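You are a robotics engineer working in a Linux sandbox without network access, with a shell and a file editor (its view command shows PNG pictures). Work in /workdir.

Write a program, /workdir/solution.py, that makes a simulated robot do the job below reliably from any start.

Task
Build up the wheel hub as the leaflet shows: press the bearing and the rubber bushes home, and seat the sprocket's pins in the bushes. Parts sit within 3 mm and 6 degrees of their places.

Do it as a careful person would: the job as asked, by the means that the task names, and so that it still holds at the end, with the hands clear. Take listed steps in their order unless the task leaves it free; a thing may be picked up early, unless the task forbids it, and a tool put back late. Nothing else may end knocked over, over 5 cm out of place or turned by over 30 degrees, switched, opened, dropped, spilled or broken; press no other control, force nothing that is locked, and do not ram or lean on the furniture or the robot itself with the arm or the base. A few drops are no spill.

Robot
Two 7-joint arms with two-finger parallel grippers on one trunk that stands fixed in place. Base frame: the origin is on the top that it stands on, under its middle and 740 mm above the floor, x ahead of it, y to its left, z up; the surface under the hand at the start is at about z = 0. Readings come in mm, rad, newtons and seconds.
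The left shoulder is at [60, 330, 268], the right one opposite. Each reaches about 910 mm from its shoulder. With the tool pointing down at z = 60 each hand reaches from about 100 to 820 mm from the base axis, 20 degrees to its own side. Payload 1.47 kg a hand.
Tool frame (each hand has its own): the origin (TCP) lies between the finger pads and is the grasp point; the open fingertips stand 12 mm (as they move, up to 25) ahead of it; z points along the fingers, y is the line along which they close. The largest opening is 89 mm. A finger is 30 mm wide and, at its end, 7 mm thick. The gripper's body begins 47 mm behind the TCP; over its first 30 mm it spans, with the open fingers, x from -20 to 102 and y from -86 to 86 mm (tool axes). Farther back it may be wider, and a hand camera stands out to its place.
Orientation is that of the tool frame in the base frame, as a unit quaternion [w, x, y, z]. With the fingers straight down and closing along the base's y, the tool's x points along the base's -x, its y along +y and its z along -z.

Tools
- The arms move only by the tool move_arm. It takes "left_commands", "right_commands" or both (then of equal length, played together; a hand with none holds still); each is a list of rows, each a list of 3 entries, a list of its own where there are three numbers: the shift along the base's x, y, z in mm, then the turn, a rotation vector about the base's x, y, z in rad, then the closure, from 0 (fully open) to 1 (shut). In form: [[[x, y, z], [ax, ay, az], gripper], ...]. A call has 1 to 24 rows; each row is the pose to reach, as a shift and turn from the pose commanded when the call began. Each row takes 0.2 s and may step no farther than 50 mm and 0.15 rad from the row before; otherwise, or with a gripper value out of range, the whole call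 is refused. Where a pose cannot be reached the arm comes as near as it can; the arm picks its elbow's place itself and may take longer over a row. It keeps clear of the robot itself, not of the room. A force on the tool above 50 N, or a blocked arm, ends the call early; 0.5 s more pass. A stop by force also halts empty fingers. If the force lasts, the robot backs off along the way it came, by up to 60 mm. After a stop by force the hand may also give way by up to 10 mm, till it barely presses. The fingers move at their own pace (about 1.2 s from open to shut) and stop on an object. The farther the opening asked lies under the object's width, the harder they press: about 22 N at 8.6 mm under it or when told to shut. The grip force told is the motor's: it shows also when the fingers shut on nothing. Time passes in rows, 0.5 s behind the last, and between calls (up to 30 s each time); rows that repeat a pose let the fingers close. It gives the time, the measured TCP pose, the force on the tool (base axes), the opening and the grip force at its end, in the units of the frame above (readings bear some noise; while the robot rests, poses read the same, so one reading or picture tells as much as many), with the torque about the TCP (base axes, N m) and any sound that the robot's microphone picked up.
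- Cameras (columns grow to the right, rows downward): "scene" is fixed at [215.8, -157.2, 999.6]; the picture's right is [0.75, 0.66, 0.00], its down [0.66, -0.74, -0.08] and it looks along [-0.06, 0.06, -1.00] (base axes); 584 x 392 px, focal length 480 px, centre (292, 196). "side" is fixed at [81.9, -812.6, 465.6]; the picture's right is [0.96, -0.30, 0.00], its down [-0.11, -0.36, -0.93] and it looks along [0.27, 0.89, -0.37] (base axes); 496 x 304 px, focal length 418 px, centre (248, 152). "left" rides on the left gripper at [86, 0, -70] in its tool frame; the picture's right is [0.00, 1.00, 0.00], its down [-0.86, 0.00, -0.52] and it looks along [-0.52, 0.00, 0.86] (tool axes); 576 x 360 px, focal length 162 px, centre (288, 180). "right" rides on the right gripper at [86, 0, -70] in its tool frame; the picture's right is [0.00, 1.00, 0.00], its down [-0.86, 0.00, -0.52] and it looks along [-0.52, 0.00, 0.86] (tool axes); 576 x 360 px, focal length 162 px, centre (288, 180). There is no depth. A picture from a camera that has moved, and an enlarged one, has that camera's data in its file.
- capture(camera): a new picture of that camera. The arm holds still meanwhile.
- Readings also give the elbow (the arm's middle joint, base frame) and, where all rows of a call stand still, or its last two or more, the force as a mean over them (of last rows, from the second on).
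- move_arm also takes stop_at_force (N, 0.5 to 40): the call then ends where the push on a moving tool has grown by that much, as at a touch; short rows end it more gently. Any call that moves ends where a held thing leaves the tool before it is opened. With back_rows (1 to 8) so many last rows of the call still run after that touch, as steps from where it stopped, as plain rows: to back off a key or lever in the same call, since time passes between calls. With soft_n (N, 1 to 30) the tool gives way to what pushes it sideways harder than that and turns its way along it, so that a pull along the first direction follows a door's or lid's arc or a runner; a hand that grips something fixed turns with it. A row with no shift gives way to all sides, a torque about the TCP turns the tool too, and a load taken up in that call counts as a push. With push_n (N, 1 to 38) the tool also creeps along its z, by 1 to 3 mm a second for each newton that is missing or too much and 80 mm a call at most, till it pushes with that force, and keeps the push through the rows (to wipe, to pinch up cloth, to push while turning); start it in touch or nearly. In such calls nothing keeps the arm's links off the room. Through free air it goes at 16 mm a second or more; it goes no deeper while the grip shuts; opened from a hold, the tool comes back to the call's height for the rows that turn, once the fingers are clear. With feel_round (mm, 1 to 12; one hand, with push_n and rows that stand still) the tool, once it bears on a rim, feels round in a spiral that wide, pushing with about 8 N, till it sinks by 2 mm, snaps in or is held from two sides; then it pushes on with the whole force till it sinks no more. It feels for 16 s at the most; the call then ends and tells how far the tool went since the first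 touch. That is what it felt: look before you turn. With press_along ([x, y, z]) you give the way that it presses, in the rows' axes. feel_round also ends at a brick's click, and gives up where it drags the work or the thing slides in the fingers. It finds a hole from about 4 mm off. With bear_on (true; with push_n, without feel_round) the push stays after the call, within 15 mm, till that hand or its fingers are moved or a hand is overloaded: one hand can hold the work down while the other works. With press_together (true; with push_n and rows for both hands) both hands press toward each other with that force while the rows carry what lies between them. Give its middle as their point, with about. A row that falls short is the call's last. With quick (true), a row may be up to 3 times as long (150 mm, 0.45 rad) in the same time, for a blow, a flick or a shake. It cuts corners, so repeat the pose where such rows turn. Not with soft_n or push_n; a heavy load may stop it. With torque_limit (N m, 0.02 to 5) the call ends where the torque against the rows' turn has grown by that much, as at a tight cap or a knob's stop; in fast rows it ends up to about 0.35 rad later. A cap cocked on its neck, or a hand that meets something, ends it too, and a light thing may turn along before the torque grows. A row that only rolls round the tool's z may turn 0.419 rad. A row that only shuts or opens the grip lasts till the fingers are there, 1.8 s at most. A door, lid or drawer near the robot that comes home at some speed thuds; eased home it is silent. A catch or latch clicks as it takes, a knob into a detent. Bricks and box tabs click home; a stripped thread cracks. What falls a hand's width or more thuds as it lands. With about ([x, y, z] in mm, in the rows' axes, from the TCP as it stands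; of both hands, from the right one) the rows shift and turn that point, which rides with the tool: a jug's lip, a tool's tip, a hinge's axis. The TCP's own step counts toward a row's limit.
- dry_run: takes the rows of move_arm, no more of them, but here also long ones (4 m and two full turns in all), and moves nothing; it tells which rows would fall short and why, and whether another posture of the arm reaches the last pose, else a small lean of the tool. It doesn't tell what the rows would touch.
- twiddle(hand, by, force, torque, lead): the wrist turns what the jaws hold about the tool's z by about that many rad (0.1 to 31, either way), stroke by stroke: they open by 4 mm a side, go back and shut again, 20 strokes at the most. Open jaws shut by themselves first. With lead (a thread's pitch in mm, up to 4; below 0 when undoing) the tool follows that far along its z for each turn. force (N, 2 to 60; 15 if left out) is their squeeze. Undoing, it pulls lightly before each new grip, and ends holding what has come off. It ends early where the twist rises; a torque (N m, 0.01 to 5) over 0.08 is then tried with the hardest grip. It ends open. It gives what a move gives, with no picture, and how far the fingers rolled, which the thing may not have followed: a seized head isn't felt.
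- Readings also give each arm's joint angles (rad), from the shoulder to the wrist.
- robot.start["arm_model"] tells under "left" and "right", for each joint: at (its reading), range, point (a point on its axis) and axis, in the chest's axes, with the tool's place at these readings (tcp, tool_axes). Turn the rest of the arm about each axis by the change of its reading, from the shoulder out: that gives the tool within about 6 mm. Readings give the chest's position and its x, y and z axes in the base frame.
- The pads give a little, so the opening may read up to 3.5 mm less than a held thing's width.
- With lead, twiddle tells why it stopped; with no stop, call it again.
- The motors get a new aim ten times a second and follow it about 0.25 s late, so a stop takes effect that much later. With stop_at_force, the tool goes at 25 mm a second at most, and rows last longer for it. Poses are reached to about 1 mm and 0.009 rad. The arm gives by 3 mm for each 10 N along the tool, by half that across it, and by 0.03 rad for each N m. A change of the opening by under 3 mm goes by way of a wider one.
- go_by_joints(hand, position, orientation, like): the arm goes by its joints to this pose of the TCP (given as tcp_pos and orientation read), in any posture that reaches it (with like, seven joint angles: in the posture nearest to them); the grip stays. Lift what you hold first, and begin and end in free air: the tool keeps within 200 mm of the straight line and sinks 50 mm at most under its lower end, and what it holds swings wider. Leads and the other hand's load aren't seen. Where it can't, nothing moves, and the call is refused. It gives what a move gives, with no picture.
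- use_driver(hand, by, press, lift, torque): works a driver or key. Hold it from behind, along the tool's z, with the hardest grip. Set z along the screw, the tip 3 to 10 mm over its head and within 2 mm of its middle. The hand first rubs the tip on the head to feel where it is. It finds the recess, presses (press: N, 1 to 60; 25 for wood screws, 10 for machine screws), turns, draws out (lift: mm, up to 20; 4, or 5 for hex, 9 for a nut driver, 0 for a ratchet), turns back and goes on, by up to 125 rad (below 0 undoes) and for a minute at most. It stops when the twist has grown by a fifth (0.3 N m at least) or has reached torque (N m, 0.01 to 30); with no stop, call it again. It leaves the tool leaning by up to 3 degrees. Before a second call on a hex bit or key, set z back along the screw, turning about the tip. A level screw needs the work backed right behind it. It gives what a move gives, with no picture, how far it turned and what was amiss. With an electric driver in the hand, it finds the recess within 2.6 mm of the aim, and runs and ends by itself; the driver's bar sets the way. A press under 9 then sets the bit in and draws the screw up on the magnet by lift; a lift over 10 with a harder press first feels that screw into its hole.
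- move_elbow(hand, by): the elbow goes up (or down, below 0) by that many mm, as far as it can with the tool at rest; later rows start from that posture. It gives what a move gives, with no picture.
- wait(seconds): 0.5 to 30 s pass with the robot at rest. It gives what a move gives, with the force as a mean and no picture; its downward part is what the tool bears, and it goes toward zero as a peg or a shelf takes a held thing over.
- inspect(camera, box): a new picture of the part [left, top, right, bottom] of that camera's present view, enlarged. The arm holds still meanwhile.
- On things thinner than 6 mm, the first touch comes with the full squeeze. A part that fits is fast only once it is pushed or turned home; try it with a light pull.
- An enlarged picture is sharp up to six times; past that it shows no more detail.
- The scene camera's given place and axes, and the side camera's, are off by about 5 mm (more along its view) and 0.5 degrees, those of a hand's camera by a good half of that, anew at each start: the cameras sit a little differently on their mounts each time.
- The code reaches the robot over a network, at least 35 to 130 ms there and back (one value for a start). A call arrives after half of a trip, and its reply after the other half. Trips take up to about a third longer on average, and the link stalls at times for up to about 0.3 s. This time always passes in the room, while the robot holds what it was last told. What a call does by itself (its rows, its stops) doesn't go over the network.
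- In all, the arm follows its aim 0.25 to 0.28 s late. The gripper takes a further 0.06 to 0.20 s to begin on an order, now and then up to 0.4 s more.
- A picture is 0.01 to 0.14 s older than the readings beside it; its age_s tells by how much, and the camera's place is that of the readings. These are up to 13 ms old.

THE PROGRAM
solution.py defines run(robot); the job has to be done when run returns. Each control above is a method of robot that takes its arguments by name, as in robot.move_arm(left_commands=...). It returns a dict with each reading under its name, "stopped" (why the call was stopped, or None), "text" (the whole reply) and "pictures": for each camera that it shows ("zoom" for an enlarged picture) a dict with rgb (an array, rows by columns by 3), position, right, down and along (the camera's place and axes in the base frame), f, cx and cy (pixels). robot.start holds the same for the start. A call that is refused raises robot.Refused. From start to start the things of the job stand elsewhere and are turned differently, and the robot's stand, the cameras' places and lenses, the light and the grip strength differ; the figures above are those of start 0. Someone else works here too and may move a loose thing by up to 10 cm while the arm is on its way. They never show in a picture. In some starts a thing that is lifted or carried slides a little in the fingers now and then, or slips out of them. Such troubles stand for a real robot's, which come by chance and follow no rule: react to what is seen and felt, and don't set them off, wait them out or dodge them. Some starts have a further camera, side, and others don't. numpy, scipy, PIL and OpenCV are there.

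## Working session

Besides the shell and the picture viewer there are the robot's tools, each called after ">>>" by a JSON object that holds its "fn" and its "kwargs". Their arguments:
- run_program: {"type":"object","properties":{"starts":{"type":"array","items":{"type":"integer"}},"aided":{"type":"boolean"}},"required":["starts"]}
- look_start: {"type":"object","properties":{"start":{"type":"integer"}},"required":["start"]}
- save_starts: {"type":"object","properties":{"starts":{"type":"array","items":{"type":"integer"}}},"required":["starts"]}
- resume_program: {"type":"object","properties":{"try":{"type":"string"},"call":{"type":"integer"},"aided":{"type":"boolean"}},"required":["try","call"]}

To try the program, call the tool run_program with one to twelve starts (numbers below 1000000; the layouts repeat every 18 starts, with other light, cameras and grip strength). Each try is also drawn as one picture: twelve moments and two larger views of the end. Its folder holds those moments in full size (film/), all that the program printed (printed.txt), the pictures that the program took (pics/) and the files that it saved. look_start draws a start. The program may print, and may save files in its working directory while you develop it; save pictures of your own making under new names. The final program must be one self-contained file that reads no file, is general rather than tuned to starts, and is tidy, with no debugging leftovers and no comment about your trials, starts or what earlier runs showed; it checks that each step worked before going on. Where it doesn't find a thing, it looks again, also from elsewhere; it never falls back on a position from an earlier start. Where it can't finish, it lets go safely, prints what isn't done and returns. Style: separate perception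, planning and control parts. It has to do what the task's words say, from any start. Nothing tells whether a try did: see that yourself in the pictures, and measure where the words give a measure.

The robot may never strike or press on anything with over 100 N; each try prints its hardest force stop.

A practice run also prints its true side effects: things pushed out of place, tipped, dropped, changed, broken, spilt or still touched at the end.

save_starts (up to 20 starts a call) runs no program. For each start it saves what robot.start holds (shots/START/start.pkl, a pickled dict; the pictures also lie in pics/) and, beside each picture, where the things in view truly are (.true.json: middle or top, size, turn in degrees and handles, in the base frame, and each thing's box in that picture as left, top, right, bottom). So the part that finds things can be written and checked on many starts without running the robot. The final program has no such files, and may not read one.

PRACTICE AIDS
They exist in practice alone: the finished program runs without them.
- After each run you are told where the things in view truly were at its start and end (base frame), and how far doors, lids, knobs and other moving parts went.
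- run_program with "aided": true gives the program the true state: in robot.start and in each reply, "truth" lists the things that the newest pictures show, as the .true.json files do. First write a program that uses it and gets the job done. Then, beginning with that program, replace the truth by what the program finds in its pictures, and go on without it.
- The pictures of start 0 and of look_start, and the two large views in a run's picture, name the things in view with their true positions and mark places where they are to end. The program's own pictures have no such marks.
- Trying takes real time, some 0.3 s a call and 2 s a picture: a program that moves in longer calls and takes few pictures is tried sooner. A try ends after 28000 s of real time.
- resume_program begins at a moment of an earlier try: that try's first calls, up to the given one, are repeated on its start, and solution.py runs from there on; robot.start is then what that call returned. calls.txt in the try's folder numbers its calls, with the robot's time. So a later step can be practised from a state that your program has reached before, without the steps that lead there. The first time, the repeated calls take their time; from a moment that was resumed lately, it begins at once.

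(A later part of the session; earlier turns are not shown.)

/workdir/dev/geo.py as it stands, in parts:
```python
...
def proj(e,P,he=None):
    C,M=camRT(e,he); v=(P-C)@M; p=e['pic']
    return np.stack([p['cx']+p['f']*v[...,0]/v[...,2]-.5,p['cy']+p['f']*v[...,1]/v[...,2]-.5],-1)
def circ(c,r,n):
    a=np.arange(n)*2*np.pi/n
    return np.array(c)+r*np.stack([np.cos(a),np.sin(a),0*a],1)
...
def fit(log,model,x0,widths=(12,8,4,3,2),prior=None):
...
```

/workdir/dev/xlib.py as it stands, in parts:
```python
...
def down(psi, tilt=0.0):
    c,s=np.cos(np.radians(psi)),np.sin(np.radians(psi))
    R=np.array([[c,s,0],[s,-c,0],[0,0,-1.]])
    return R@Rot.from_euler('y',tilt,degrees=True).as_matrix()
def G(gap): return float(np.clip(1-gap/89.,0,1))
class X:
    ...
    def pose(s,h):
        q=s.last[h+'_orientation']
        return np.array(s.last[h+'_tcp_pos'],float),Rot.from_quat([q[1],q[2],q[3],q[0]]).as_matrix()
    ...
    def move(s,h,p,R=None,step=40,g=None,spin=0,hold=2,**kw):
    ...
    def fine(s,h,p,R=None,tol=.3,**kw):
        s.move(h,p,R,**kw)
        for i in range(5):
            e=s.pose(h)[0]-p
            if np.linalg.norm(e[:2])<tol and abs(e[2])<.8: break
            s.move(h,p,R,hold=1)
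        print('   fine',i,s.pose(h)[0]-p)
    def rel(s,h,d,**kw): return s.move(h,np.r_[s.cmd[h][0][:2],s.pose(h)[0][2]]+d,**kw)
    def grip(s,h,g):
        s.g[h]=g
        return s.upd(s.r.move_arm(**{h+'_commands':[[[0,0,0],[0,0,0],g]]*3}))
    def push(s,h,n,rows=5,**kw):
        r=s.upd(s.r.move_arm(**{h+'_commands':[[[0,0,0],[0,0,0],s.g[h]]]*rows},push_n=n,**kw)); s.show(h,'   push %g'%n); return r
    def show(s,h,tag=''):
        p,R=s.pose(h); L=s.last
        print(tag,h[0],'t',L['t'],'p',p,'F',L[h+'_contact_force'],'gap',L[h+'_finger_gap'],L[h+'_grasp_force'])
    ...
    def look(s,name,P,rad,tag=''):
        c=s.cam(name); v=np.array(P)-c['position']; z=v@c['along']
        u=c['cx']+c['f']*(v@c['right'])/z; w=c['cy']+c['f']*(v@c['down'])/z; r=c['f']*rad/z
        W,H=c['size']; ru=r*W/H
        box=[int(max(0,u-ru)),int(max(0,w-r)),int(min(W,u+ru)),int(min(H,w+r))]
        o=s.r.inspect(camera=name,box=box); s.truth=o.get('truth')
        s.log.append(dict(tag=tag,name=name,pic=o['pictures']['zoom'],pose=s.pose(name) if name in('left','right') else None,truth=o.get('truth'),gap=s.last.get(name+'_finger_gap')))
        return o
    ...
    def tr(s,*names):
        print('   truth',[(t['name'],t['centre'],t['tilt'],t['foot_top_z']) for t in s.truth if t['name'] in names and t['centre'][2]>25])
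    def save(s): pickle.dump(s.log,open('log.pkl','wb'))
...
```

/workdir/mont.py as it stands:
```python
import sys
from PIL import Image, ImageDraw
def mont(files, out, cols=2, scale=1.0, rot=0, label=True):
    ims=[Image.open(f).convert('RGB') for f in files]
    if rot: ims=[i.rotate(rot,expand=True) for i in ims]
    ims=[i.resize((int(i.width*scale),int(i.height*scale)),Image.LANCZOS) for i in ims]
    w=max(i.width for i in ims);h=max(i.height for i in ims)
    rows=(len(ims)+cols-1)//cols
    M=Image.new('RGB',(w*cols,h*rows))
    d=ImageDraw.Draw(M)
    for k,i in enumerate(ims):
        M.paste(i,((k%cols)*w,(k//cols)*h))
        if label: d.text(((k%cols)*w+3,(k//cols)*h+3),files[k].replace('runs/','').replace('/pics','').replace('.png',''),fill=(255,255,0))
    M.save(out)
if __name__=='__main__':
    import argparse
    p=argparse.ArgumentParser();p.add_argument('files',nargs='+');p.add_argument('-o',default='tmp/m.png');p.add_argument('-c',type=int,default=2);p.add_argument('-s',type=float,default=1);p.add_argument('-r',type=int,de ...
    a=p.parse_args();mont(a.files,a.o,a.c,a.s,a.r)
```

>>> {"fn": "resume_program", "kwargs": {"try": "runs/004_start0", "call": 116, "aided": true}}

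```text
start 0: the program ran to its end; ended at 290 s after 116 calls; force stops 1, the hardest at 50 N; side effects: hb sprocket is still touched; picture: runs/005_start0/film.png
truly, at the start (base frame, mm): wheel hub middle [279.0, -41.0, 28.0], turned 176.0 degrees; spacer tube middle [108.0, -96.0, 17.0], turned -124.0 degrees; sprocket middle [313.0, -244.0, 21.0], turned 10.0 degrees; wheel bearing middle [271.0, 196.0, 5.0], turned 150.0 degrees; rubber bush middle [245.0, 66.0, 11.0], turned 102.0 degrees; rubber bush middle [162.0, 37.0, 11.0], turned 110.0 degrees; rubber bush middle [155.0, -25.0, 11.0], turned 102.0 degrees; rubber bush middle [101.0, 85.0, 11.0], turned -36.0 degrees; wheel hub leaflet middle [519.0, 25.0, 133.0], turned -84.0 degrees; rusty spring middle [415.0, 285.0, 59.0], turned -90.0 degrees; blue shroud middle [330.0, 285.0, 39.0], turned -90.0 degrees; new spring middle [385.0, 370.0, 59.0], turned -90.0 degrees; carburettor leaflet middle [464.0, -540.0, 133.0], turned -90.0 degrees; top eye middle [245.0, 300.0, 21.0], turned -90.0 degrees; brass float middle [235.0, -415.0, 18.0], turned -90.0 degrees; spring guide middle [310.0, 370.0, 9.0], turned -90.0 degrees
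truly, at the end (base frame, mm): wheel hub middle [279.0, -42.0, 28.0], turned 176.0 degrees; sprocket middle [312.0, -246.0, 99.0], turned 15.0 degrees; wheel bearing middle [279.0, -42.0, 51.0], turned 153.0 degrees; rubber bush middle [251.0, -67.0, 51.0], turned 109.0 degrees; rubber bush middle [304.0, -70.0, 51.0], turned 108.0 degrees; rubber bush middle [308.0, -17.0, 51.0], turned 109.0 degrees; rubber bush middle [254.0, -13.0, 51.0], turned -59.0 degrees; brass float middle [235.0, -415.0, 18.0], turned -90.0 degrees; float chamber lid middle [150.0, -415.0, 17.0], turned -90.0 degrees; carburettor leaflet middle [464.0, -540.0, 133.0], turned -90.0 degrees; carburettor body middle [209.0, -540.0, 38.0], turned -90.0 degrees; wheel hub leaflet middle [519.0, 25.0, 133.0], turned -84.0 degrees; dome nut middle [70.0, -480.0, 8.0], turned -90.0 degrees
16.3
touch l t 217.4 p [308.  -16.2  87.8] F [-1.4, 0.0, 0.2] gap 0.0 16.3
   >> None {'heard': 'snap'}
   push 3 l t 219.0 p [308.2 -16.1  86.6] F [0.1, 0.2, 1.0] gap 0.0 17.7
   push 6 l t 220.6 p [308.1 -16.4  86.6] F [-1.9, 1.1, 4.7] gap 0.0 16.4
   push 10 l t 222.1 p [308.1 -16.6  86.6] F [-3.0, 3.4, 9.3] gap 0.0 15.8
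   push 15 l t 223.7 p [308.1 -16.8  86.5] F [-3.3, 4.7, 14.4] gap 0.0 15.7
   truth [('wheel hub', [279.0, -42.0, 28.0], 0, [0.0, 56.0]), ('rubber bush', [251.0, -67.0, 51.0], 0, [40.0, 62.0]), ('rubber bush', [304.0, -70.0, 51.0], 0, [40.0, 62.0]), ('rubber bush', [308.0, -17.0, 51.0], 0, [40.0, 62.0])]
   fine 4 [ 0.5 -0.1  0.5]
grip l t 237.6 p [101.6  84.8  36.3] F [-0.2, -0.3, -0.1] gap 21.6 21.8
   fine 4 [0.52 0.15 0.4 ]
   >> stopped in row 9 (left hand): the force on the tool changed  {}
   stop l t 249.8 p [254.2 -13.9  90.8] F [0.6, 0.5, 0.5] gap 21.6 21.9
in l t 249.8 p [254.2 -13.9  90.8] F [0.6, 0.5, 0.5] gap 21.6 21.9
   truth [('rubber bush', [251.0, -67.0, 51.0], 0, [40.0, 62.0]), ('rubber bush', [304.0, -70.0, 51.0], 0, [40.0, 62.0]), ('rubber bush', [308.0, -17.0, 51.0], 0, [40.0, 62.0]), ('rubber bush', [254.0, -13.0, 66.0], 0, [55.0, 77.0])]
   truth [('rubber bush', [251.0, -67.0, 51.0], 0, [40.0, 62.0]), ('rubber bush', [304.0, -70.0, 51.0], 0, [40.0, 62.0]), ('rubber bush', [308.0, -17.0, 51.0], 0, [40.0, 62.0]), ('rubber bush', [254.0, -13.0, 52.0], 0, [41.0, 63.0])]
   >> stopped in row 11 (left hand): the force on the tool changed {}
   stop l t 258.2 p [254.3 -15.7  87.6] F [0.2, 0.0, 0.8] gap 0.1 16.0
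touch l t 258.2 p [254.3 -15.7  87.6] F [0.2, 0.0, 0.8] gap 0.1 16.0
   >> None {'heard': 'snap'}
   push 3 l t 259.8 p [254.3 -16.   86.6] F [-0.9, 0.2, 3.1] gap 0.1 16.0
   push 6 l t 261.4 p [254.3 -16.3  86.6] F [-1.6, 1.2, 5.0] gap 0.1 15.7
   push 10 l t 262.9 p [254.1 -16.5  86.5] F [-2.9, 1.5, 9.4] gap 0.1 15.8
   push 15 l t 264.6 p [254.1 -16.7  86.5] F [-5.9, 6.0, 16.2] gap 0.1 15.8
   truth [('wheel hub', [279.0, -42.0, 28.0], 0, [0.0, 56.0]), ('rubber bush', [251.0, -67.0, 51.0], 0, [40.0, 62.0]), ('rubber bush', [304.0, -70.0, 51.0], 0, [40.0, 62.0]), ('rubber bush', [308.0, -17.0, 51.0], 0, [40.0, 62.0]), ('rubber bush', [254.0, -13.0, 51.0], 0, [40.0, 62.0])]
   fine 4 [ 0.1  0.6 -0.8]
grip l t 288.5 p [ 313.  -243.4   51.2] F [0.0, 0.3, 0.7] gap 40.1 22.0
lifted l t 289.8 p [ 312.  -245.4  130.3] F [0.3, 0.5, -3.9] gap 39.6 20.6
   truth [('sprocket', [312.0, -246.0, 99.0], 0, [78.0, 120.0])]
```

```bash
cd /workdir; d=$(ls -d runs/* | tail -1); echo $d; cat $d/printed.txt | cut -c1-200 | head -70; python3 - <<EOF
import pickle
from PIL import Image
L=pickle.load(open('$d/log.pkl','rb'))
for i,e in enumerate(L): Image.fromarray(e['pic']['rgb']).save(f'tmp/p{i:02d}_{e["tag"]}.png')
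EOF
python3 mont.py tmp/p0[2-4]*.png tmp/p1[2-9]*.png tmp/p2*.png -c 4 -s 0.75 -o tmp/a.png; rm tmp/p[0-9]*.png
```

```text
runs/005_start0
   fine 4 [0.1 0.2 0.2]
grip l t 160.4 p [162.1  37.2  35.9] F [0.2, 0.1, 0.2] gap 20.3 22.1
   fine 0 [-0.22 -0.15 -0.3 ]
in l t 168.7 p [305.2 -70.1  81.6] F [-1.2, -0.6, -0.4] gap 20.3 21.8
   truth [('rubber bush', [251.0, -67.0, 51.0], 0, [40.0, 62.0]), ('rubber bush', [306.0, -71.0, 57.0], 0, [46.0, 68.0])]
   truth [('rubber bush', [251.0, -67.0, 51.0], 0, [40.0, 62.0]), ('rubber bush', [304.0, -70.0, 52.0], 0, [41.0, 63.0])]
   >> stopped in row 12 (left hand): the force on the tool changed {'heard': 'snap'}
   stop l t 177.4 p [304.8 -70.7  87.2] F [-0.3, 0.6, 0.6] gap 0.0 17.8
touch l t 177.4 p [304.8 -70.7  87.2] F [-0.3, 0.6, 0.6] gap 0.0 17.8
   push 3 l t 179.0 p [305.  -70.8  86.4] F [0.0, 0.3, 2.7] gap 0.0 16.0
   push 6 l t 180.5 p [305.  -70.8  86.4] F [-1.4, 2.2, 6.0] gap 0.0 15.8
   push 10 l t 182.1 p [305.1 -71.1  86.4] F [-2.8, 4.4, 9.6] gap 0.0 16.0
   push 15 l t 183.6 p [305.  -71.3  86.4] F [-3.9, 6.2, 14.1] gap 0.0 16.1
   truth [('wheel hub', [279.0, -42.0, 28.0], 0, [0.0, 56.0]), ('rubber bush', [251.0, -67.0, 51.0], 0, [40.0, 62.0]), ('rubber bush', [304.0, -70.0, 51.0], 0, [40.0, 62.0])]
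   fine 4 [ 0.4  0.1 -0.6]
grip l t 197.2 p [155.4 -25.   35.2] F [-0.6, 0.1, 0.9] gap 21.2 22.2
   fine 4 [-0.25  0.08 -0.2 ]
in l t 209.2 p [309.  -16.9  84.3] F [-0.3, 0.2, -0.2] gap 20.3 22.0
   truth [('rubber bush', [251.0, -67.0, 51.0], 0, [40.0, 62.0]), ('rubber bush', [304.0, -70.0, 51.0], 0, [40.0, 62.0]), ('rubber bush', [309.0, -17.0, 60.0], 0, [49.0, 71.0])]
   truth [('rubber bush', [251.0, -67.0, 51.0], 0, [40.0, 62.0]), ('rubber bush', [304.0, -70.0, 51.0], 0, [40.0, 62.0]), ('rubber bush', [307.0, -17.0, 52.0], 0, [41.0, 63.0])]
   >> stopped in row 10 (left hand): the force on the tool changed {}
   stop l t 217.4 p [308.  -16.2  87.8] F [-1.4, 0.0, 0.2] gap 0.0 16.3
touch l t 217.4 p [308.  -16.2  87.8] F [-1.4, 0.0, 0.2] gap 0.0 16.3
   >> None {'heard': 'snap'}
   push 3 l t 219.0 p [308.2 -16.1  86.6] F [0.1, 0.2, 1.0] gap 0.0 17.7
   push 6 l t 220.6 p [308.1 -16.4  86.6] F [-1.9, 1.1, 4.7] gap 0.0 16.4
   push 10 l t 222.1 p [308.1 -16.6  86.6] F [-3.0, 3.4, 9.3] gap 0.0 15.8
   push 15 l t 223.7 p [308.1 -16.8  86.5] F [-3.3, 4.7, 14.4] gap 0.0 15.7
   truth [('wheel hub', [279.0, -42.0, 28.0], 0, [0.0, 56.0]), ('rubber bush', [251.0, -67.0, 51.0], 0, [40.0, 62.0]), ('rubber bush', [304.0, -70.0, 51.0], 0, [40.0, 62.0]), ('rubber bush', [308.0, -
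   fine 4 [ 0.5 -0.1  0.5]
grip l t 237.6 p [101.6  84.8  36.3] F [-0.2, -0.3, -0.1] gap 21.6 21.8
   fine 4 [0.52 0.15 0.4 ]
   >> stopped in row 9 (left hand): the force on the tool changed  {}
   stop l t 249.8 p [254.2 -13.9  90.8] F [0.6, 0.5, 0.5] gap 21.6 21.9
in l t 249.8 p [254.2 -13.9  90.8] F [0.6, 0.5, 0.5] gap 21.6 21.9
   truth [('rubber bush', [251.0, -67.0, 51.0], 0, [40.0, 62.0]), ('rubber bush', [304.0, -70.0, 51.0], 0, [40.0, 62.0]), ('rubber bush', [308.0, -17.0, 51.0], 0, [40.0, 62.0]), ('rubber bush', [254.0
   truth [('rubber bush', [251.0, -67.0, 51.0], 0, [40.0, 62.0]), ('rubber bush', [304.0, -70.0, 51.0], 0, [40.0, 62.0]), ('rubber bush', [308.0, -17.0, 51.0], 0, [40.0, 62.0]), ('rubber bush', [254.0
   >> stopped in row 11 (left hand): the force on the tool changed {}
   stop l t 258.2 p [254.3 -15.7  87.6] F [0.2, 0.0, 0.8] gap 0.1 16.0
touch l t 258.2 p [254.3 -15.7  87.6] F [0.2, 0.0, 0.8] gap 0.1 16.0
   >> None {'heard': 'snap'}
   push 3 l t 259.8 p [254.3 -16.   86.6] F [-0.9, 0.2, 3.1] gap 0.1 16.0
   push 6 l t 261.4 p [254.3 -16.3  86.6] F [-1.6, 1.2, 5.0] gap 0.1 15.7
   push 10 l t 262.9 p [254.1 -16.5  86.5] F [-2.9, 1.5, 9.4] gap 0.1 15.8
   push 15 l t 264.6 p [254.1 -16.7  86.5] F [-5.9, 6.0, 16.2] gap 0.1 15.8
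   truth [('wheel hub', [279.0, -42.0, 28.0], 0, [0.0, 56.0]), ('rubber bush', [251.0, -67.0, 51.0], 0, [40.0, 62.0]), ('rubber bush', [304.0, -70.0, 51.0], 0, [40.0, 62.0]), ('rubber bush', [308.0, -
   fine 4 [ 0.1  0.6 -0.8]
grip l t 288.5 p [ 313.  -243.4   51.2] F [0.0, 0.3, 0.7] gap 40.1 22.0
lifted l t 289.8 p [ 312.  -245.4  130.3] F [0.3, 0.5, -3.9] gap 39.6 20.6
   truth [('sprocket', [312.0, -246.0, 99.0], 0, [78.0, 120.0])]
```

View /workdir/tmp/a.png

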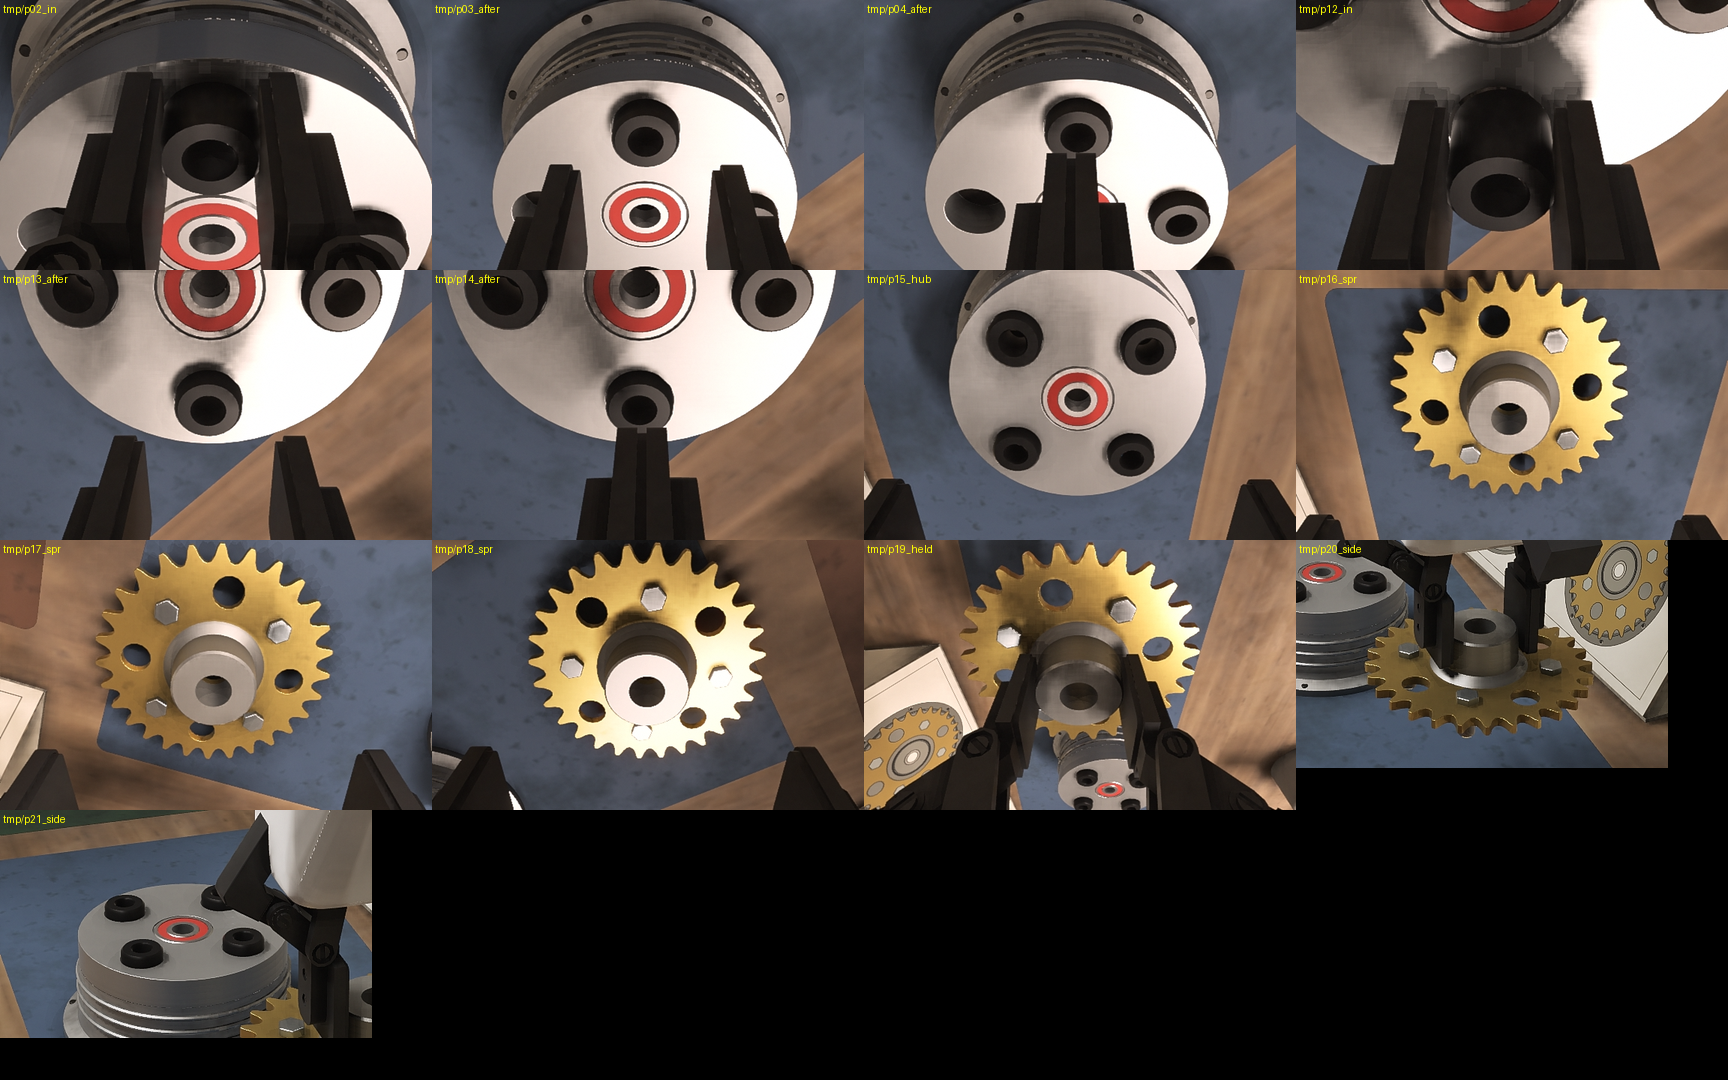

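```bash
cd /workdir; cat > tmp/f2.py <<'EOF'
import sys; sys.path.insert(0,'dev')
from geo import *
from PIL import Image
log=[e for e in pickle.load(open('runs/003_start0/log.pkl','rb')) if e['tag']=='hub']
def model(x):
    c=np.r_[x[:2],56]; cs=[circ(c,x[3],120),circ(c,x[6],48)]
    for k in range(4):
        a=x[2]+k*np.pi/2; cs.append(circ(c+x[4]*np.array([np.cos(a),np.sin(a),0]),x[5],40))
    return cs,x[7:13]
x,s=fit(log,model,[279,-41,np.radians(176+45),56,38,11,16,0,0,0,0,0,0],widths=(16,12,8,4,3,2))
print(x[:2],np.degrees(x[2]),x[3:7],x[7:10],np.degrees(x[10:])); he=x[7:]
def rect(e,c,z,half,ppm=5):
    g=np.arange(-half,half,1/ppm); X,Y=np.meshgrid(g,-g)
    uv=proj(e,np.stack([c[0]+X,c[1]+Y,z+0*X],-1),he).astype(np.float32)
    return cv2.remap(e['pic']['rgb'],uv[...,0],uv[...,1],cv2.INTER_CUBIC)
def draw(e,cs,sc=2):
    im=cv2.resize(e['pic']['rgb'],None,fx=sc,fy=sc,interpolation=cv2.INTER_CUBIC)
    for P in cs:
        for u in proj(e,P,he): cv2.circle(im,(int((u[0]+.5)*sc),int((u[1]+.5)*sc)),1,(0,255,0),-1)
    return im
cs=[circ(np.r_[x[:2],46],9.3,24),circ(np.r_[x[:2],46],16.15,24)]+[circ(np.r_[x[:2]+38*np.array([np.cos(x[2]+k*np.pi/2),np.sin(x[2]+k*np.pi/2)]),40],11.27,24) for k in range(4)]
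a=draw(log[0],cs)[50:600,200:950]
L=pickle.load(open('runs/005_start0/log.pkl','rb')); sp=[e for e in L if e['tag']=='spr']
def hexa(c,r,a0):
    v=np.array([c+r*np.array([np.cos(a0+k*np.pi/3),np.sin(a0+k*np.pi/3),0]) for k in range(7)])
    return np.concatenate([v[k]+np.linspace(.2,.8,4)[:,None]*(v[k+1]-v[k]) for k in range(6)])
def m2(y):
    c=y[:2]; cs=[circ(np.r_[c,y[3]],y[4],60),circ(np.r_[c,y[3]],y[5],30)]
    for k in range(4):
        a=y[2]+k*np.pi/2; cs.append(circ(np.r_[c+y[6]*np.array([np.cos(a),np.sin(a)]),y[7]],y[8],24))
        a+=np.pi/4; cs.append(circ(np.r_[c+y[9]*np.array([np.cos(a),np.sin(a)]),y[10]],y[11],24))
    return cs,he
y,s=fit(sp,m2,[313,-244,np.radians(10),42,20,8,41,20,7,38,24,5],widths=(8,6,4,3,2))
print(y,np.degrees(y[2]))
b=np.hstack([rect(e,y[:2],y[7],65,4) for e in sp])
c=draw(sp[1],m2(y)[0])[50:600,200:1010]
Image.fromarray(np.vstack([np.hstack([a,c]),b])).save('tmp/a.png')
# teeth
e=sp[0]; r=np.arange(45,65,.1); an=np.arange(0,360,.25); A,Rr=np.meshgrid(np.radians(an),r)
uv=proj(e,np.stack([y[0]+Rr*np.cos(A),y[1]+Rr*np.sin(A),y[7]+0*A],-1),he).astype(np.float32)
im=cv2.remap(e['pic']['rgb'],uv[...,0],uv[...,1],cv2.INTER_LINEAR).astype(float); g=(im[...,1]-im[...,2])>35
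rr=45+g.sum(0)*.1; F=np.fft.rfft(rr); k=np.argmax(abs(F[5:]))+5; print('teeth',k,'phase',np.degrees(-np.angle(F[k]))/k,np.percentile(rr,[5,50,95]))
EOF
python3 tmp/f2.py
```

```text
med resid [0.17, 0.27, 0.36, 0.4, 0.23, 0.26, 0.16]
[279.11  -40.731] 221.807891253099 [55.89  38.006 11.27  16.152] [0.066 2.943 1.429] [-0.054  0.572 -0.547]
med resid [0.43, 0.39, 0.38]
[ 312.617 -243.228    0.188   42.107   19.064    8.352   40.023   19.832    7.389   38.002   23.433    5.32 ] 10.773730267460946
teeth 28 phase 4.334561052578768 [52.5 55.3 60.6]
```

View /workdir/tmp/a.png

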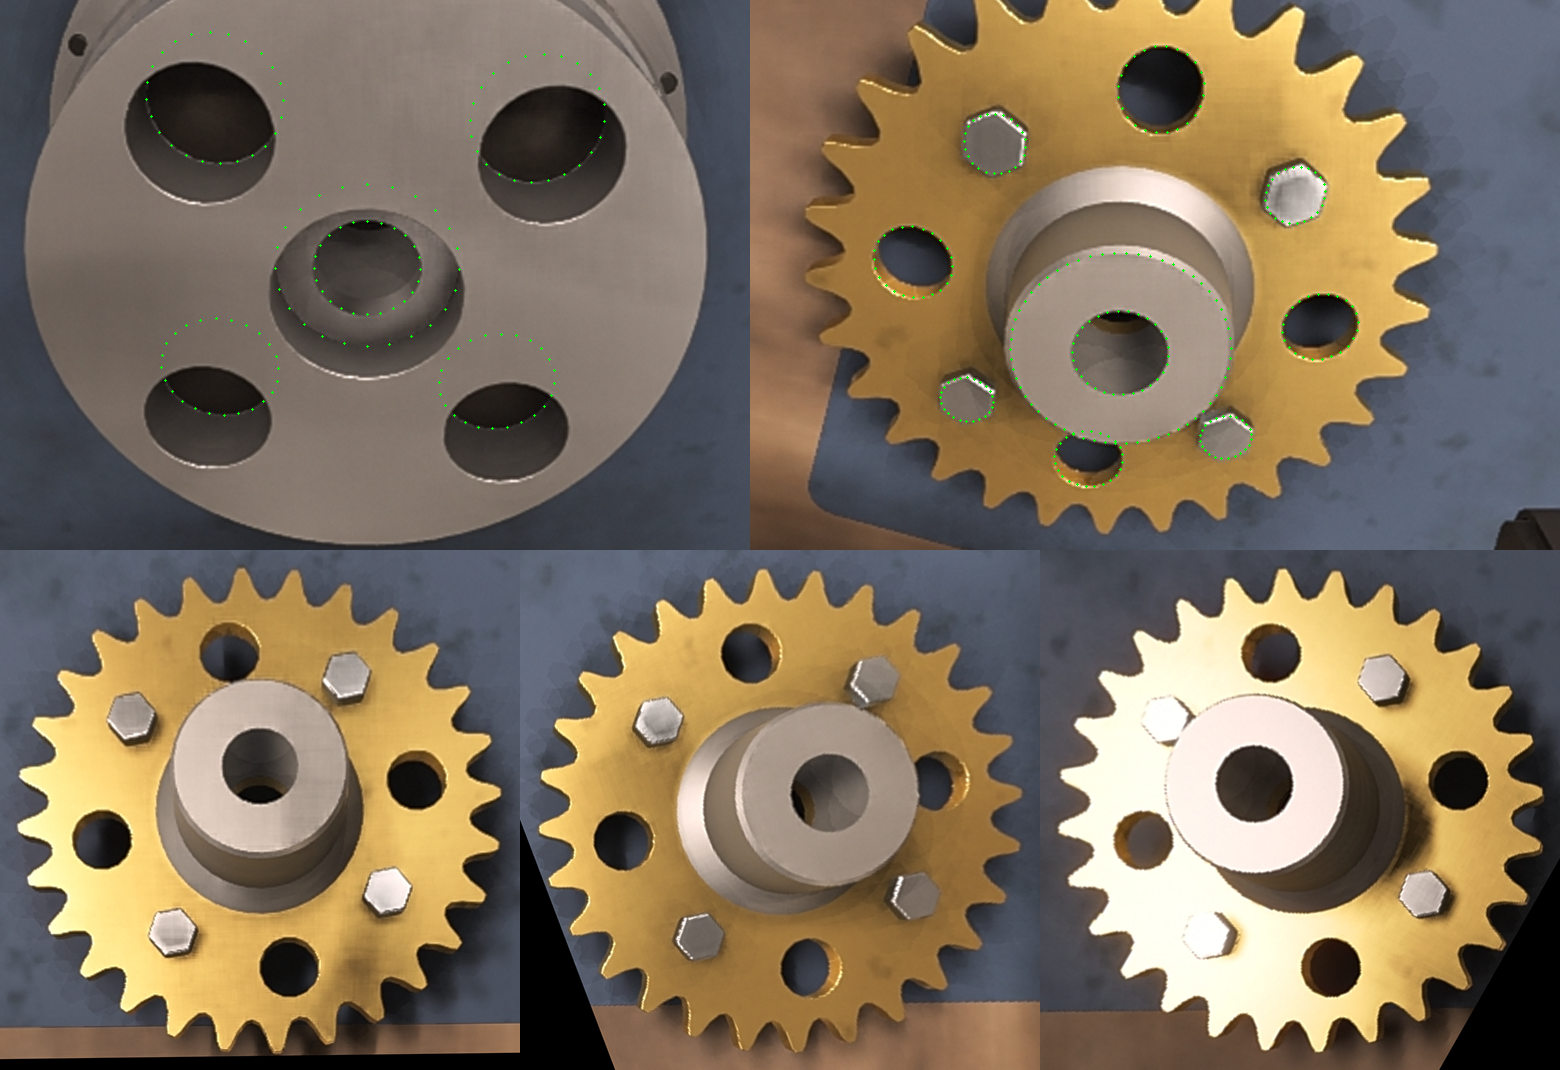

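```bash
cd /workdir; cat > tmp/f3.py <<'EOF'
import sys; sys.path.insert(0,'dev')
from geo import *
he=np.r_[0.066,2.943,1.429,np.radians([-0.054,0.572,-0.547])]
L=pickle.load(open('runs/005_start0/log.pkl','rb')); e=[e for e in L if e['tag']=='held'][-1]
def m2(y):
    R=Rot.from_rotvec([y[4],y[5],0]).as_matrix()@Rot.from_rotvec([0,0,y[3]]).as_matrix()
    a=np.arange(28*12)*2*np.pi/28/12; r=52.4+7.6*np.clip(1-np.abs(((a-np.pi/4)*28/2/np.pi+.5)%1-.5)/.4,0,1)
    cs=[circ([0,0,22],8.35,30),np.stack([r*np.cos(a),r*np.sin(a),0*a],1)]
    for k in range(4):
        a=k*np.pi/2; cs.append(circ([40*np.cos(a),40*np.sin(a),0],7.4,24))
    return [c@R.T+y[:3] for c in cs],he
y,s=fit([e],m2,[312,-246,98,np.radians(15),0,0],widths=(6,4,3,2)); print(y[:3],np.degrees(y[3:]),e['pose'][0])
L=[e for e in L if e['tag']=='hub']
def model(x):
    c=np.r_[x[:2],56]; cs=[circ(c,55.9,120)]
    for k in range(4):
        a=x[2]+k*np.pi/2; cs.append(circ(c+[38*np.cos(a),38*np.sin(a),6],x[3],40))
    return cs,he
x,s=fit(L,model,[279,-42,np.radians(221.8),5.5],widths=(4,3,2)); print(x,np.degrees(x[2]))
EOF
python3 tmp/f3.py; tail -8 runs/005_start0/calls.txt
```

```text
med resid [0.54]
[ 312.077 -245.494   98.696] [15.625 -0.013  0.5  ] [ 312.  -245.4  130.3]
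med resid [0.16]
[279.402 -40.811   3.873   5.701] 221.90695697928632
225 285.8 s move_arm
226 286.7 s move_arm
227 288.5 s move_arm
228 289.8 s move_arm
229 289.9 s inspect
230 289.9 s capture
231 290.0 s inspect
232 290.1 s inspect
```

```bash
cd /workdir; cat > dev/e4.py <<'EOF'
def run(robot):
    x=X(robot); h='left'
    hub=np.array([279.4,-40.8,56])
    x.move(h,[hub[0],hub[1],135],down(251.3))
    for d,da in [([0,0],20),([2.5,0],0),([0,1.5],0),([0,0],2),([1,0],0)]:
        x.fine(h,[hub[0]+d[0],hub[1]+d[1],118],down(251.3+da))
        x.rel(h,[0,0,-12],step=1,stop_at_force=4); x.show(h,'try %s %s'%(d,da)); print(x.last['left_ft_torque'])
        x.look(h,hub+[0,0,30],70,'in'); x.tr('sprocket','wheel hub')
        x.rel(h,[0,0,14])
    x.fine(h,[hub[0],hub[1],118],down(251.3))
    x.rel(h,[0,0,-22],step=1,stop_at_force=3); x.show(h,'in')
    x.look(h,hub+[0,0,30],70,'in'); x.tr('sprocket','wheel hub')
    for n in (3,6,10,20): x.push(h,n)
    x.rel(h,[0,0,5]); x.grip(h,G(60)); x.rel(h,[0,0,50]); x.look(h,hub+[0,0,30],70,'after'); x.tr('sprocket','wheel hub')
    x.look('side',hub,60,'side')
    x.move(h,[260,150,150],down(180))
    x.move('right',[260,-120,300],down(-90),spin=1)
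    x.move('right',[260,-100,230],down(-90,-50)); x.show('right')
    for psi,gap in ((180,36),(270,36),(270,0),(270,55)):
        x.move(h,[260,150,150],down(psi),g=G(gap),hold=5); x.look('right',[260,150,250],150,'grip'); x.log[-1]['other']=x.pose(h); x.log[-1]['ogap']=gap
    x.move('right',[300,-300,340],down(-90))
    for p,psi,t in (([230,0,200],0,-25),([150,150,200],45,-25),([30,170,200],90,-20)):
        x.move(h,p,down(psi,t),g=0,hold=4); x.look(h,[0,0,80],110,'post')
    x.save()
EOF
cat dev/xlib.py dev/e4.py > solution.py
```

```text
(no output)
```

>>> {"fn": "resume_program", "kwargs": {"try": "runs/005_start0", "call": 228, "aided": true}}

```text
start 0: the program ran to its end; ended at 384 s after 76 calls; force stops 0; side effects: none; picture: runs/006_start0/film.png
truly, at the start (base frame, mm): wheel hub middle [279.0, -41.0, 28.0], turned 176.0 degrees; spacer tube middle [108.0, -96.0, 17.0], turned -124.0 degrees; sprocket middle [313.0, -244.0, 21.0], turned 10.0 degrees; wheel bearing middle [271.0, 196.0, 5.0], turned 150.0 degrees; rubber bush middle [245.0, 66.0, 11.0], turned 102.0 degrees; rubber bush middle [162.0, 37.0, 11.0], turned 110.0 degrees; rubber bush middle [155.0, -25.0, 11.0], turned 102.0 degrees; rubber bush middle [101.0, 85.0, 11.0], turned -36.0 degrees; wheel hub leaflet middle [519.0, 25.0, 133.0], turned -84.0 degrees; rusty spring middle [415.0, 285.0, 59.0], turned -90.0 degrees; blue shroud middle [330.0, 285.0, 39.0], turned -90.0 degrees; new spring middle [385.0, 370.0, 59.0], turned -90.0 degrees; carburettor leaflet middle [464.0, -540.0, 133.0], turned -90.0 degrees; top eye middle [245.0, 300.0, 21.0], turned -90.0 degrees; brass float middle [235.0, -415.0, 18.0], turned -90.0 degrees; spring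 guide middle [310.0, 370.0, 9.0], turned -90.0 degrees
truly, at the end (base frame, mm): wheel hub middle [279.0, -41.0, 28.0], turned 176.0 degrees; sprocket middle [280.0, -41.0, 68.0], turned -4.0 degrees; wheel bearing middle [279.0, -41.0, 51.0], turned 153.0 degrees; rubber bush middle [251.0, -66.0, 51.0], turned 109.0 degrees; rubber bush middle [304.0, -70.0, 51.0], turned 108.0 degrees; rubber bush middle [308.0, -16.0, 51.0], turned 109.0 degrees; rubber bush middle [254.0, -13.0, 51.0], turned -60.0 degrees; top eye middle [245.0, 300.0, 21.0], turned -90.0 degrees; blue shroud middle [330.0, 285.0, 39.0], turned -90.0 degrees; new bump stop middle [245.0, 380.0, 10.0], turned -90.0 degrees; brass float middle [235.0, -415.0, 18.0], turned -90.0 degrees; spring guide middle [310.0, 370.0, 9.0], turned -90.0 degrees; rusty spring middle [415.0, 285.0, 59.0], turned -90.0 degrees; float chamber lid middle [150.0, -415.0, 17.0], turned -90.0 degrees; carburettor leaflet middle [464.0, -540.0, 133.0], turned -90.0 degrees; new spring middle [385.0, 370.0, 59.0], turned -90.0 degrees
[0.8, 1.5, -3.5] gap 39.8 20.5
try [0, 0] 20 l t 300.7 p [279.6 -41.5 113.6] F [0.8, 1.5, -3.5] gap 39.8 20.5
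[0.03, -0.05, 0.04]
   truth [('wheel hub', [279.0, -42.0, 28.0], 0, [0.0, 56.0]), ('sprocket', [280.0, -42.0, 82.0], 1, [61.0, 104.0])]
   fine 4 [ 0.1 -0.7  0.8]
   >> stopped in row 9 (left hand): the force on the tool changed  {}
   stop l t 310.6 p [280.9 -40.6 112.8] F [-1.5, 0.3, -5.2] gap 39.8 20.7
try [2.5, 0] 0 l t 310.6 p [280.9 -40.6 112.8] F [-1.5, 0.3, -5.2] gap 39.8 20.7
[0.03, 0.05, -0.02]
   truth [('wheel hub', [279.0, -42.0, 28.0], 0, [0.0, 56.0]), ('sprocket', [281.0, -41.0, 82.0], 0, [60.0, 103.0])]
   fine 4 [-0.2  0.1  0.4]
try [0, 1.5] 0 l t 320.4 p [279.5 -40.3 106.3] F [1.7, -1.7, -3.9] gap 39.8 21.2
[-0.11, -0.07, 0.06]
   truth [('wheel hub', [279.0, -42.0, 28.0], 0, [0.0, 56.0]), ('sprocket', [279.0, -41.0, 75.0], 0, [54.0, 96.0])]
   fine 4 [ 0.1 -0.2  0.2]
   >> stopped in row 10 (left hand): the force on the tool changed {}
   stop l t 329.2 p [279.6 -40.4 112.4] F [-0.3, 0.4, -3.4] gap 39.8 20.7
try [0, 0] 2 l t 329.2 p [279.6 -40.4 112.4] F [-0.3, 0.4, -3.4] gap 39.8 20.7
[-0.01, -0.01, -0.06]
   truth [('wheel hub', [279.0, -41.0, 28.0], 0, [0.0, 56.0]), ('sprocket', [279.0, -41.0, 81.0], 0, [59.0, 103.0])]
   fine 3 [0.2 0.  0.2]
   >> stopped in row 8 (left hand): the force on the tool changed  {}
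   stop l t 336.7 p [280.6 -41.  113.4] F [-0.8, 0.4, -3.6] gap 39.8 20.4
try [1, 0] 0 l t 336.7 p [280.6 -41.  113.4] F [-0.8, 0.4, -3.6] gap 39.8 20.4
[0.06, 0.09, 0.01]
   truth [('wheel hub', [279.0, -41.0, 28.0], 0, [0.0, 56.0]), ('sprocket', [281.0, -42.0, 82.0], 0, [61.0, 103.0])]
   fine 3 [ 0.  -0.2 -0.3]
   >> stopped in row 9 (left hand): the force on the tool changed  {}
   stop l t 344.3 p [279.7 -40.5 112. ] F [-0.3, -0.3, -4.3] gap 39.8 20.5
in l t 344.3 p [279.7 -40.5 112. ] F [-0.3, -0.3, -4.3] gap 39.8 20.5
   truth [('wheel hub', [279.0, -41.0, 28.0], 0, [0.0, 56.0]), ('sprocket', [279.0, -41.0, 81.0], 0, [59.0, 102.0])]
   push 3 l t 346.0 p [279.2 -40.5 107.7] F [-0.6, 0.0, -4.1] gap 39.8 20.7
   push 6 l t 347.6 p [279.5 -40.7  99.4] F [-1.5, 2.7, 3.2] gap 39.8 19.7
   push 10 l t 349.1 p [279.5 -40.8  99.4] F [-2.0, 2.6, 3.8] gap 39.8 20.1
   push 20 l t 350.7 p [279.3 -42.4  94.1] F [-3.5, 4.3, 10.3] gap 39.8 20.1
   truth [('wheel hub', [279.0, -41.0, 28.0], 0, [0.0, 56.0]), ('sprocket', [280.0, -41.0, 68.0], 0, [47.0, 89.0])]
 r t 363.2 p [ 258.5 -103.9  250.3] F [0.4, -0.5, 0.2] gap 88.7 0.0
```

```bash
cd /workdir; cat > dump.py <<'EOF'
import sys,pickle,glob,os
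from PIL import Image
from mont import mont
d=sys.argv[1]; L=pickle.load(open(d+'/log.pkl','rb')); idx=eval(sys.argv[2]) if len(sys.argv)>2 else range(len(L))
fs=[]
for i in idx:
    e=L[i]; f=f'tmp/p{i%len(L):02d}_{e["tag"]}.png'; Image.fromarray(e['pic']['rgb']).save(f); fs.append(f)
mont(fs,'tmp/a.png',int(sys.argv[3]) if len(sys.argv)>3 else 4,float(sys.argv[4]) if len(sys.argv)>4 else .75)
for f in fs: os.remove(f)
EOF
d=$(ls -d runs/* | tail -1); echo $d; cat $d/printed.txt | cut -c1-200 | head -24; python3 dump.py $d "range(5,len(L))" 4 .75
```

```text
runs/006_start0
   fine 4 [ 0.2 -0.2  0.4]
   >> stopped in row 9 (left hand): the force on the tool changed  {}
   stop l t 300.7 p [279.6 -41.5 113.6] F [0.8, 1.5, -3.5] gap 39.8 20.5
try [0, 0] 20 l t 300.7 p [279.6 -41.5 113.6] F [0.8, 1.5, -3.5] gap 39.8 20.5
[0.03, -0.05, 0.04]
   truth [('wheel hub', [279.0, -42.0, 28.0], 0, [0.0, 56.0]), ('sprocket', [280.0, -42.0, 82.0], 1, [61.0, 104.0])]
   fine 4 [ 0.1 -0.7  0.8]
   >> stopped in row 9 (left hand): the force on the tool changed  {}
   stop l t 310.6 p [280.9 -40.6 112.8] F [-1.5, 0.3, -5.2] gap 39.8 20.7
try [2.5, 0] 0 l t 310.6 p [280.9 -40.6 112.8] F [-1.5, 0.3, -5.2] gap 39.8 20.7
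[0.03, 0.05, -0.02]
   truth [('wheel hub', [279.0, -42.0, 28.0], 0, [0.0, 56.0]), ('sprocket', [281.0, -41.0, 82.0], 0, [60.0, 103.0])]
   fine 4 [-0.2  0.1  0.4]
try [0, 1.5] 0 l t 320.4 p [279.5 -40.3 106.3] F [1.7, -1.7, -3.9] gap 39.8 21.2
[-0.11, -0.07, 0.06]
   truth [('wheel hub', [279.0, -42.0, 28.0], 0, [0.0, 56.0]), ('sprocket', [279.0, -41.0, 75.0], 0, [54.0, 96.0])]
   fine 4 [ 0.1 -0.2  0.2]
   >> stopped in row 10 (left hand): the force on the tool changed {}
   stop l t 329.2 p [279.6 -40.4 112.4] F [-0.3, 0.4, -3.4] gap 39.8 20.7
try [0, 0] 2 l t 329.2 p [279.6 -40.4 112.4] F [-0.3, 0.4, -3.4] gap 39.8 20.7
[-0.01, -0.01, -0.06]
   truth [('wheel hub', [279.0, -41.0, 28.0], 0, [0.0, 56.0]), ('sprocket', [279.0, -41.0, 81.0], 0, [59.0, 103.0])]
   fine 3 [0.2 0.  0.2]
   >> stopped in row 8 (left hand): the force on the tool changed  {}
```

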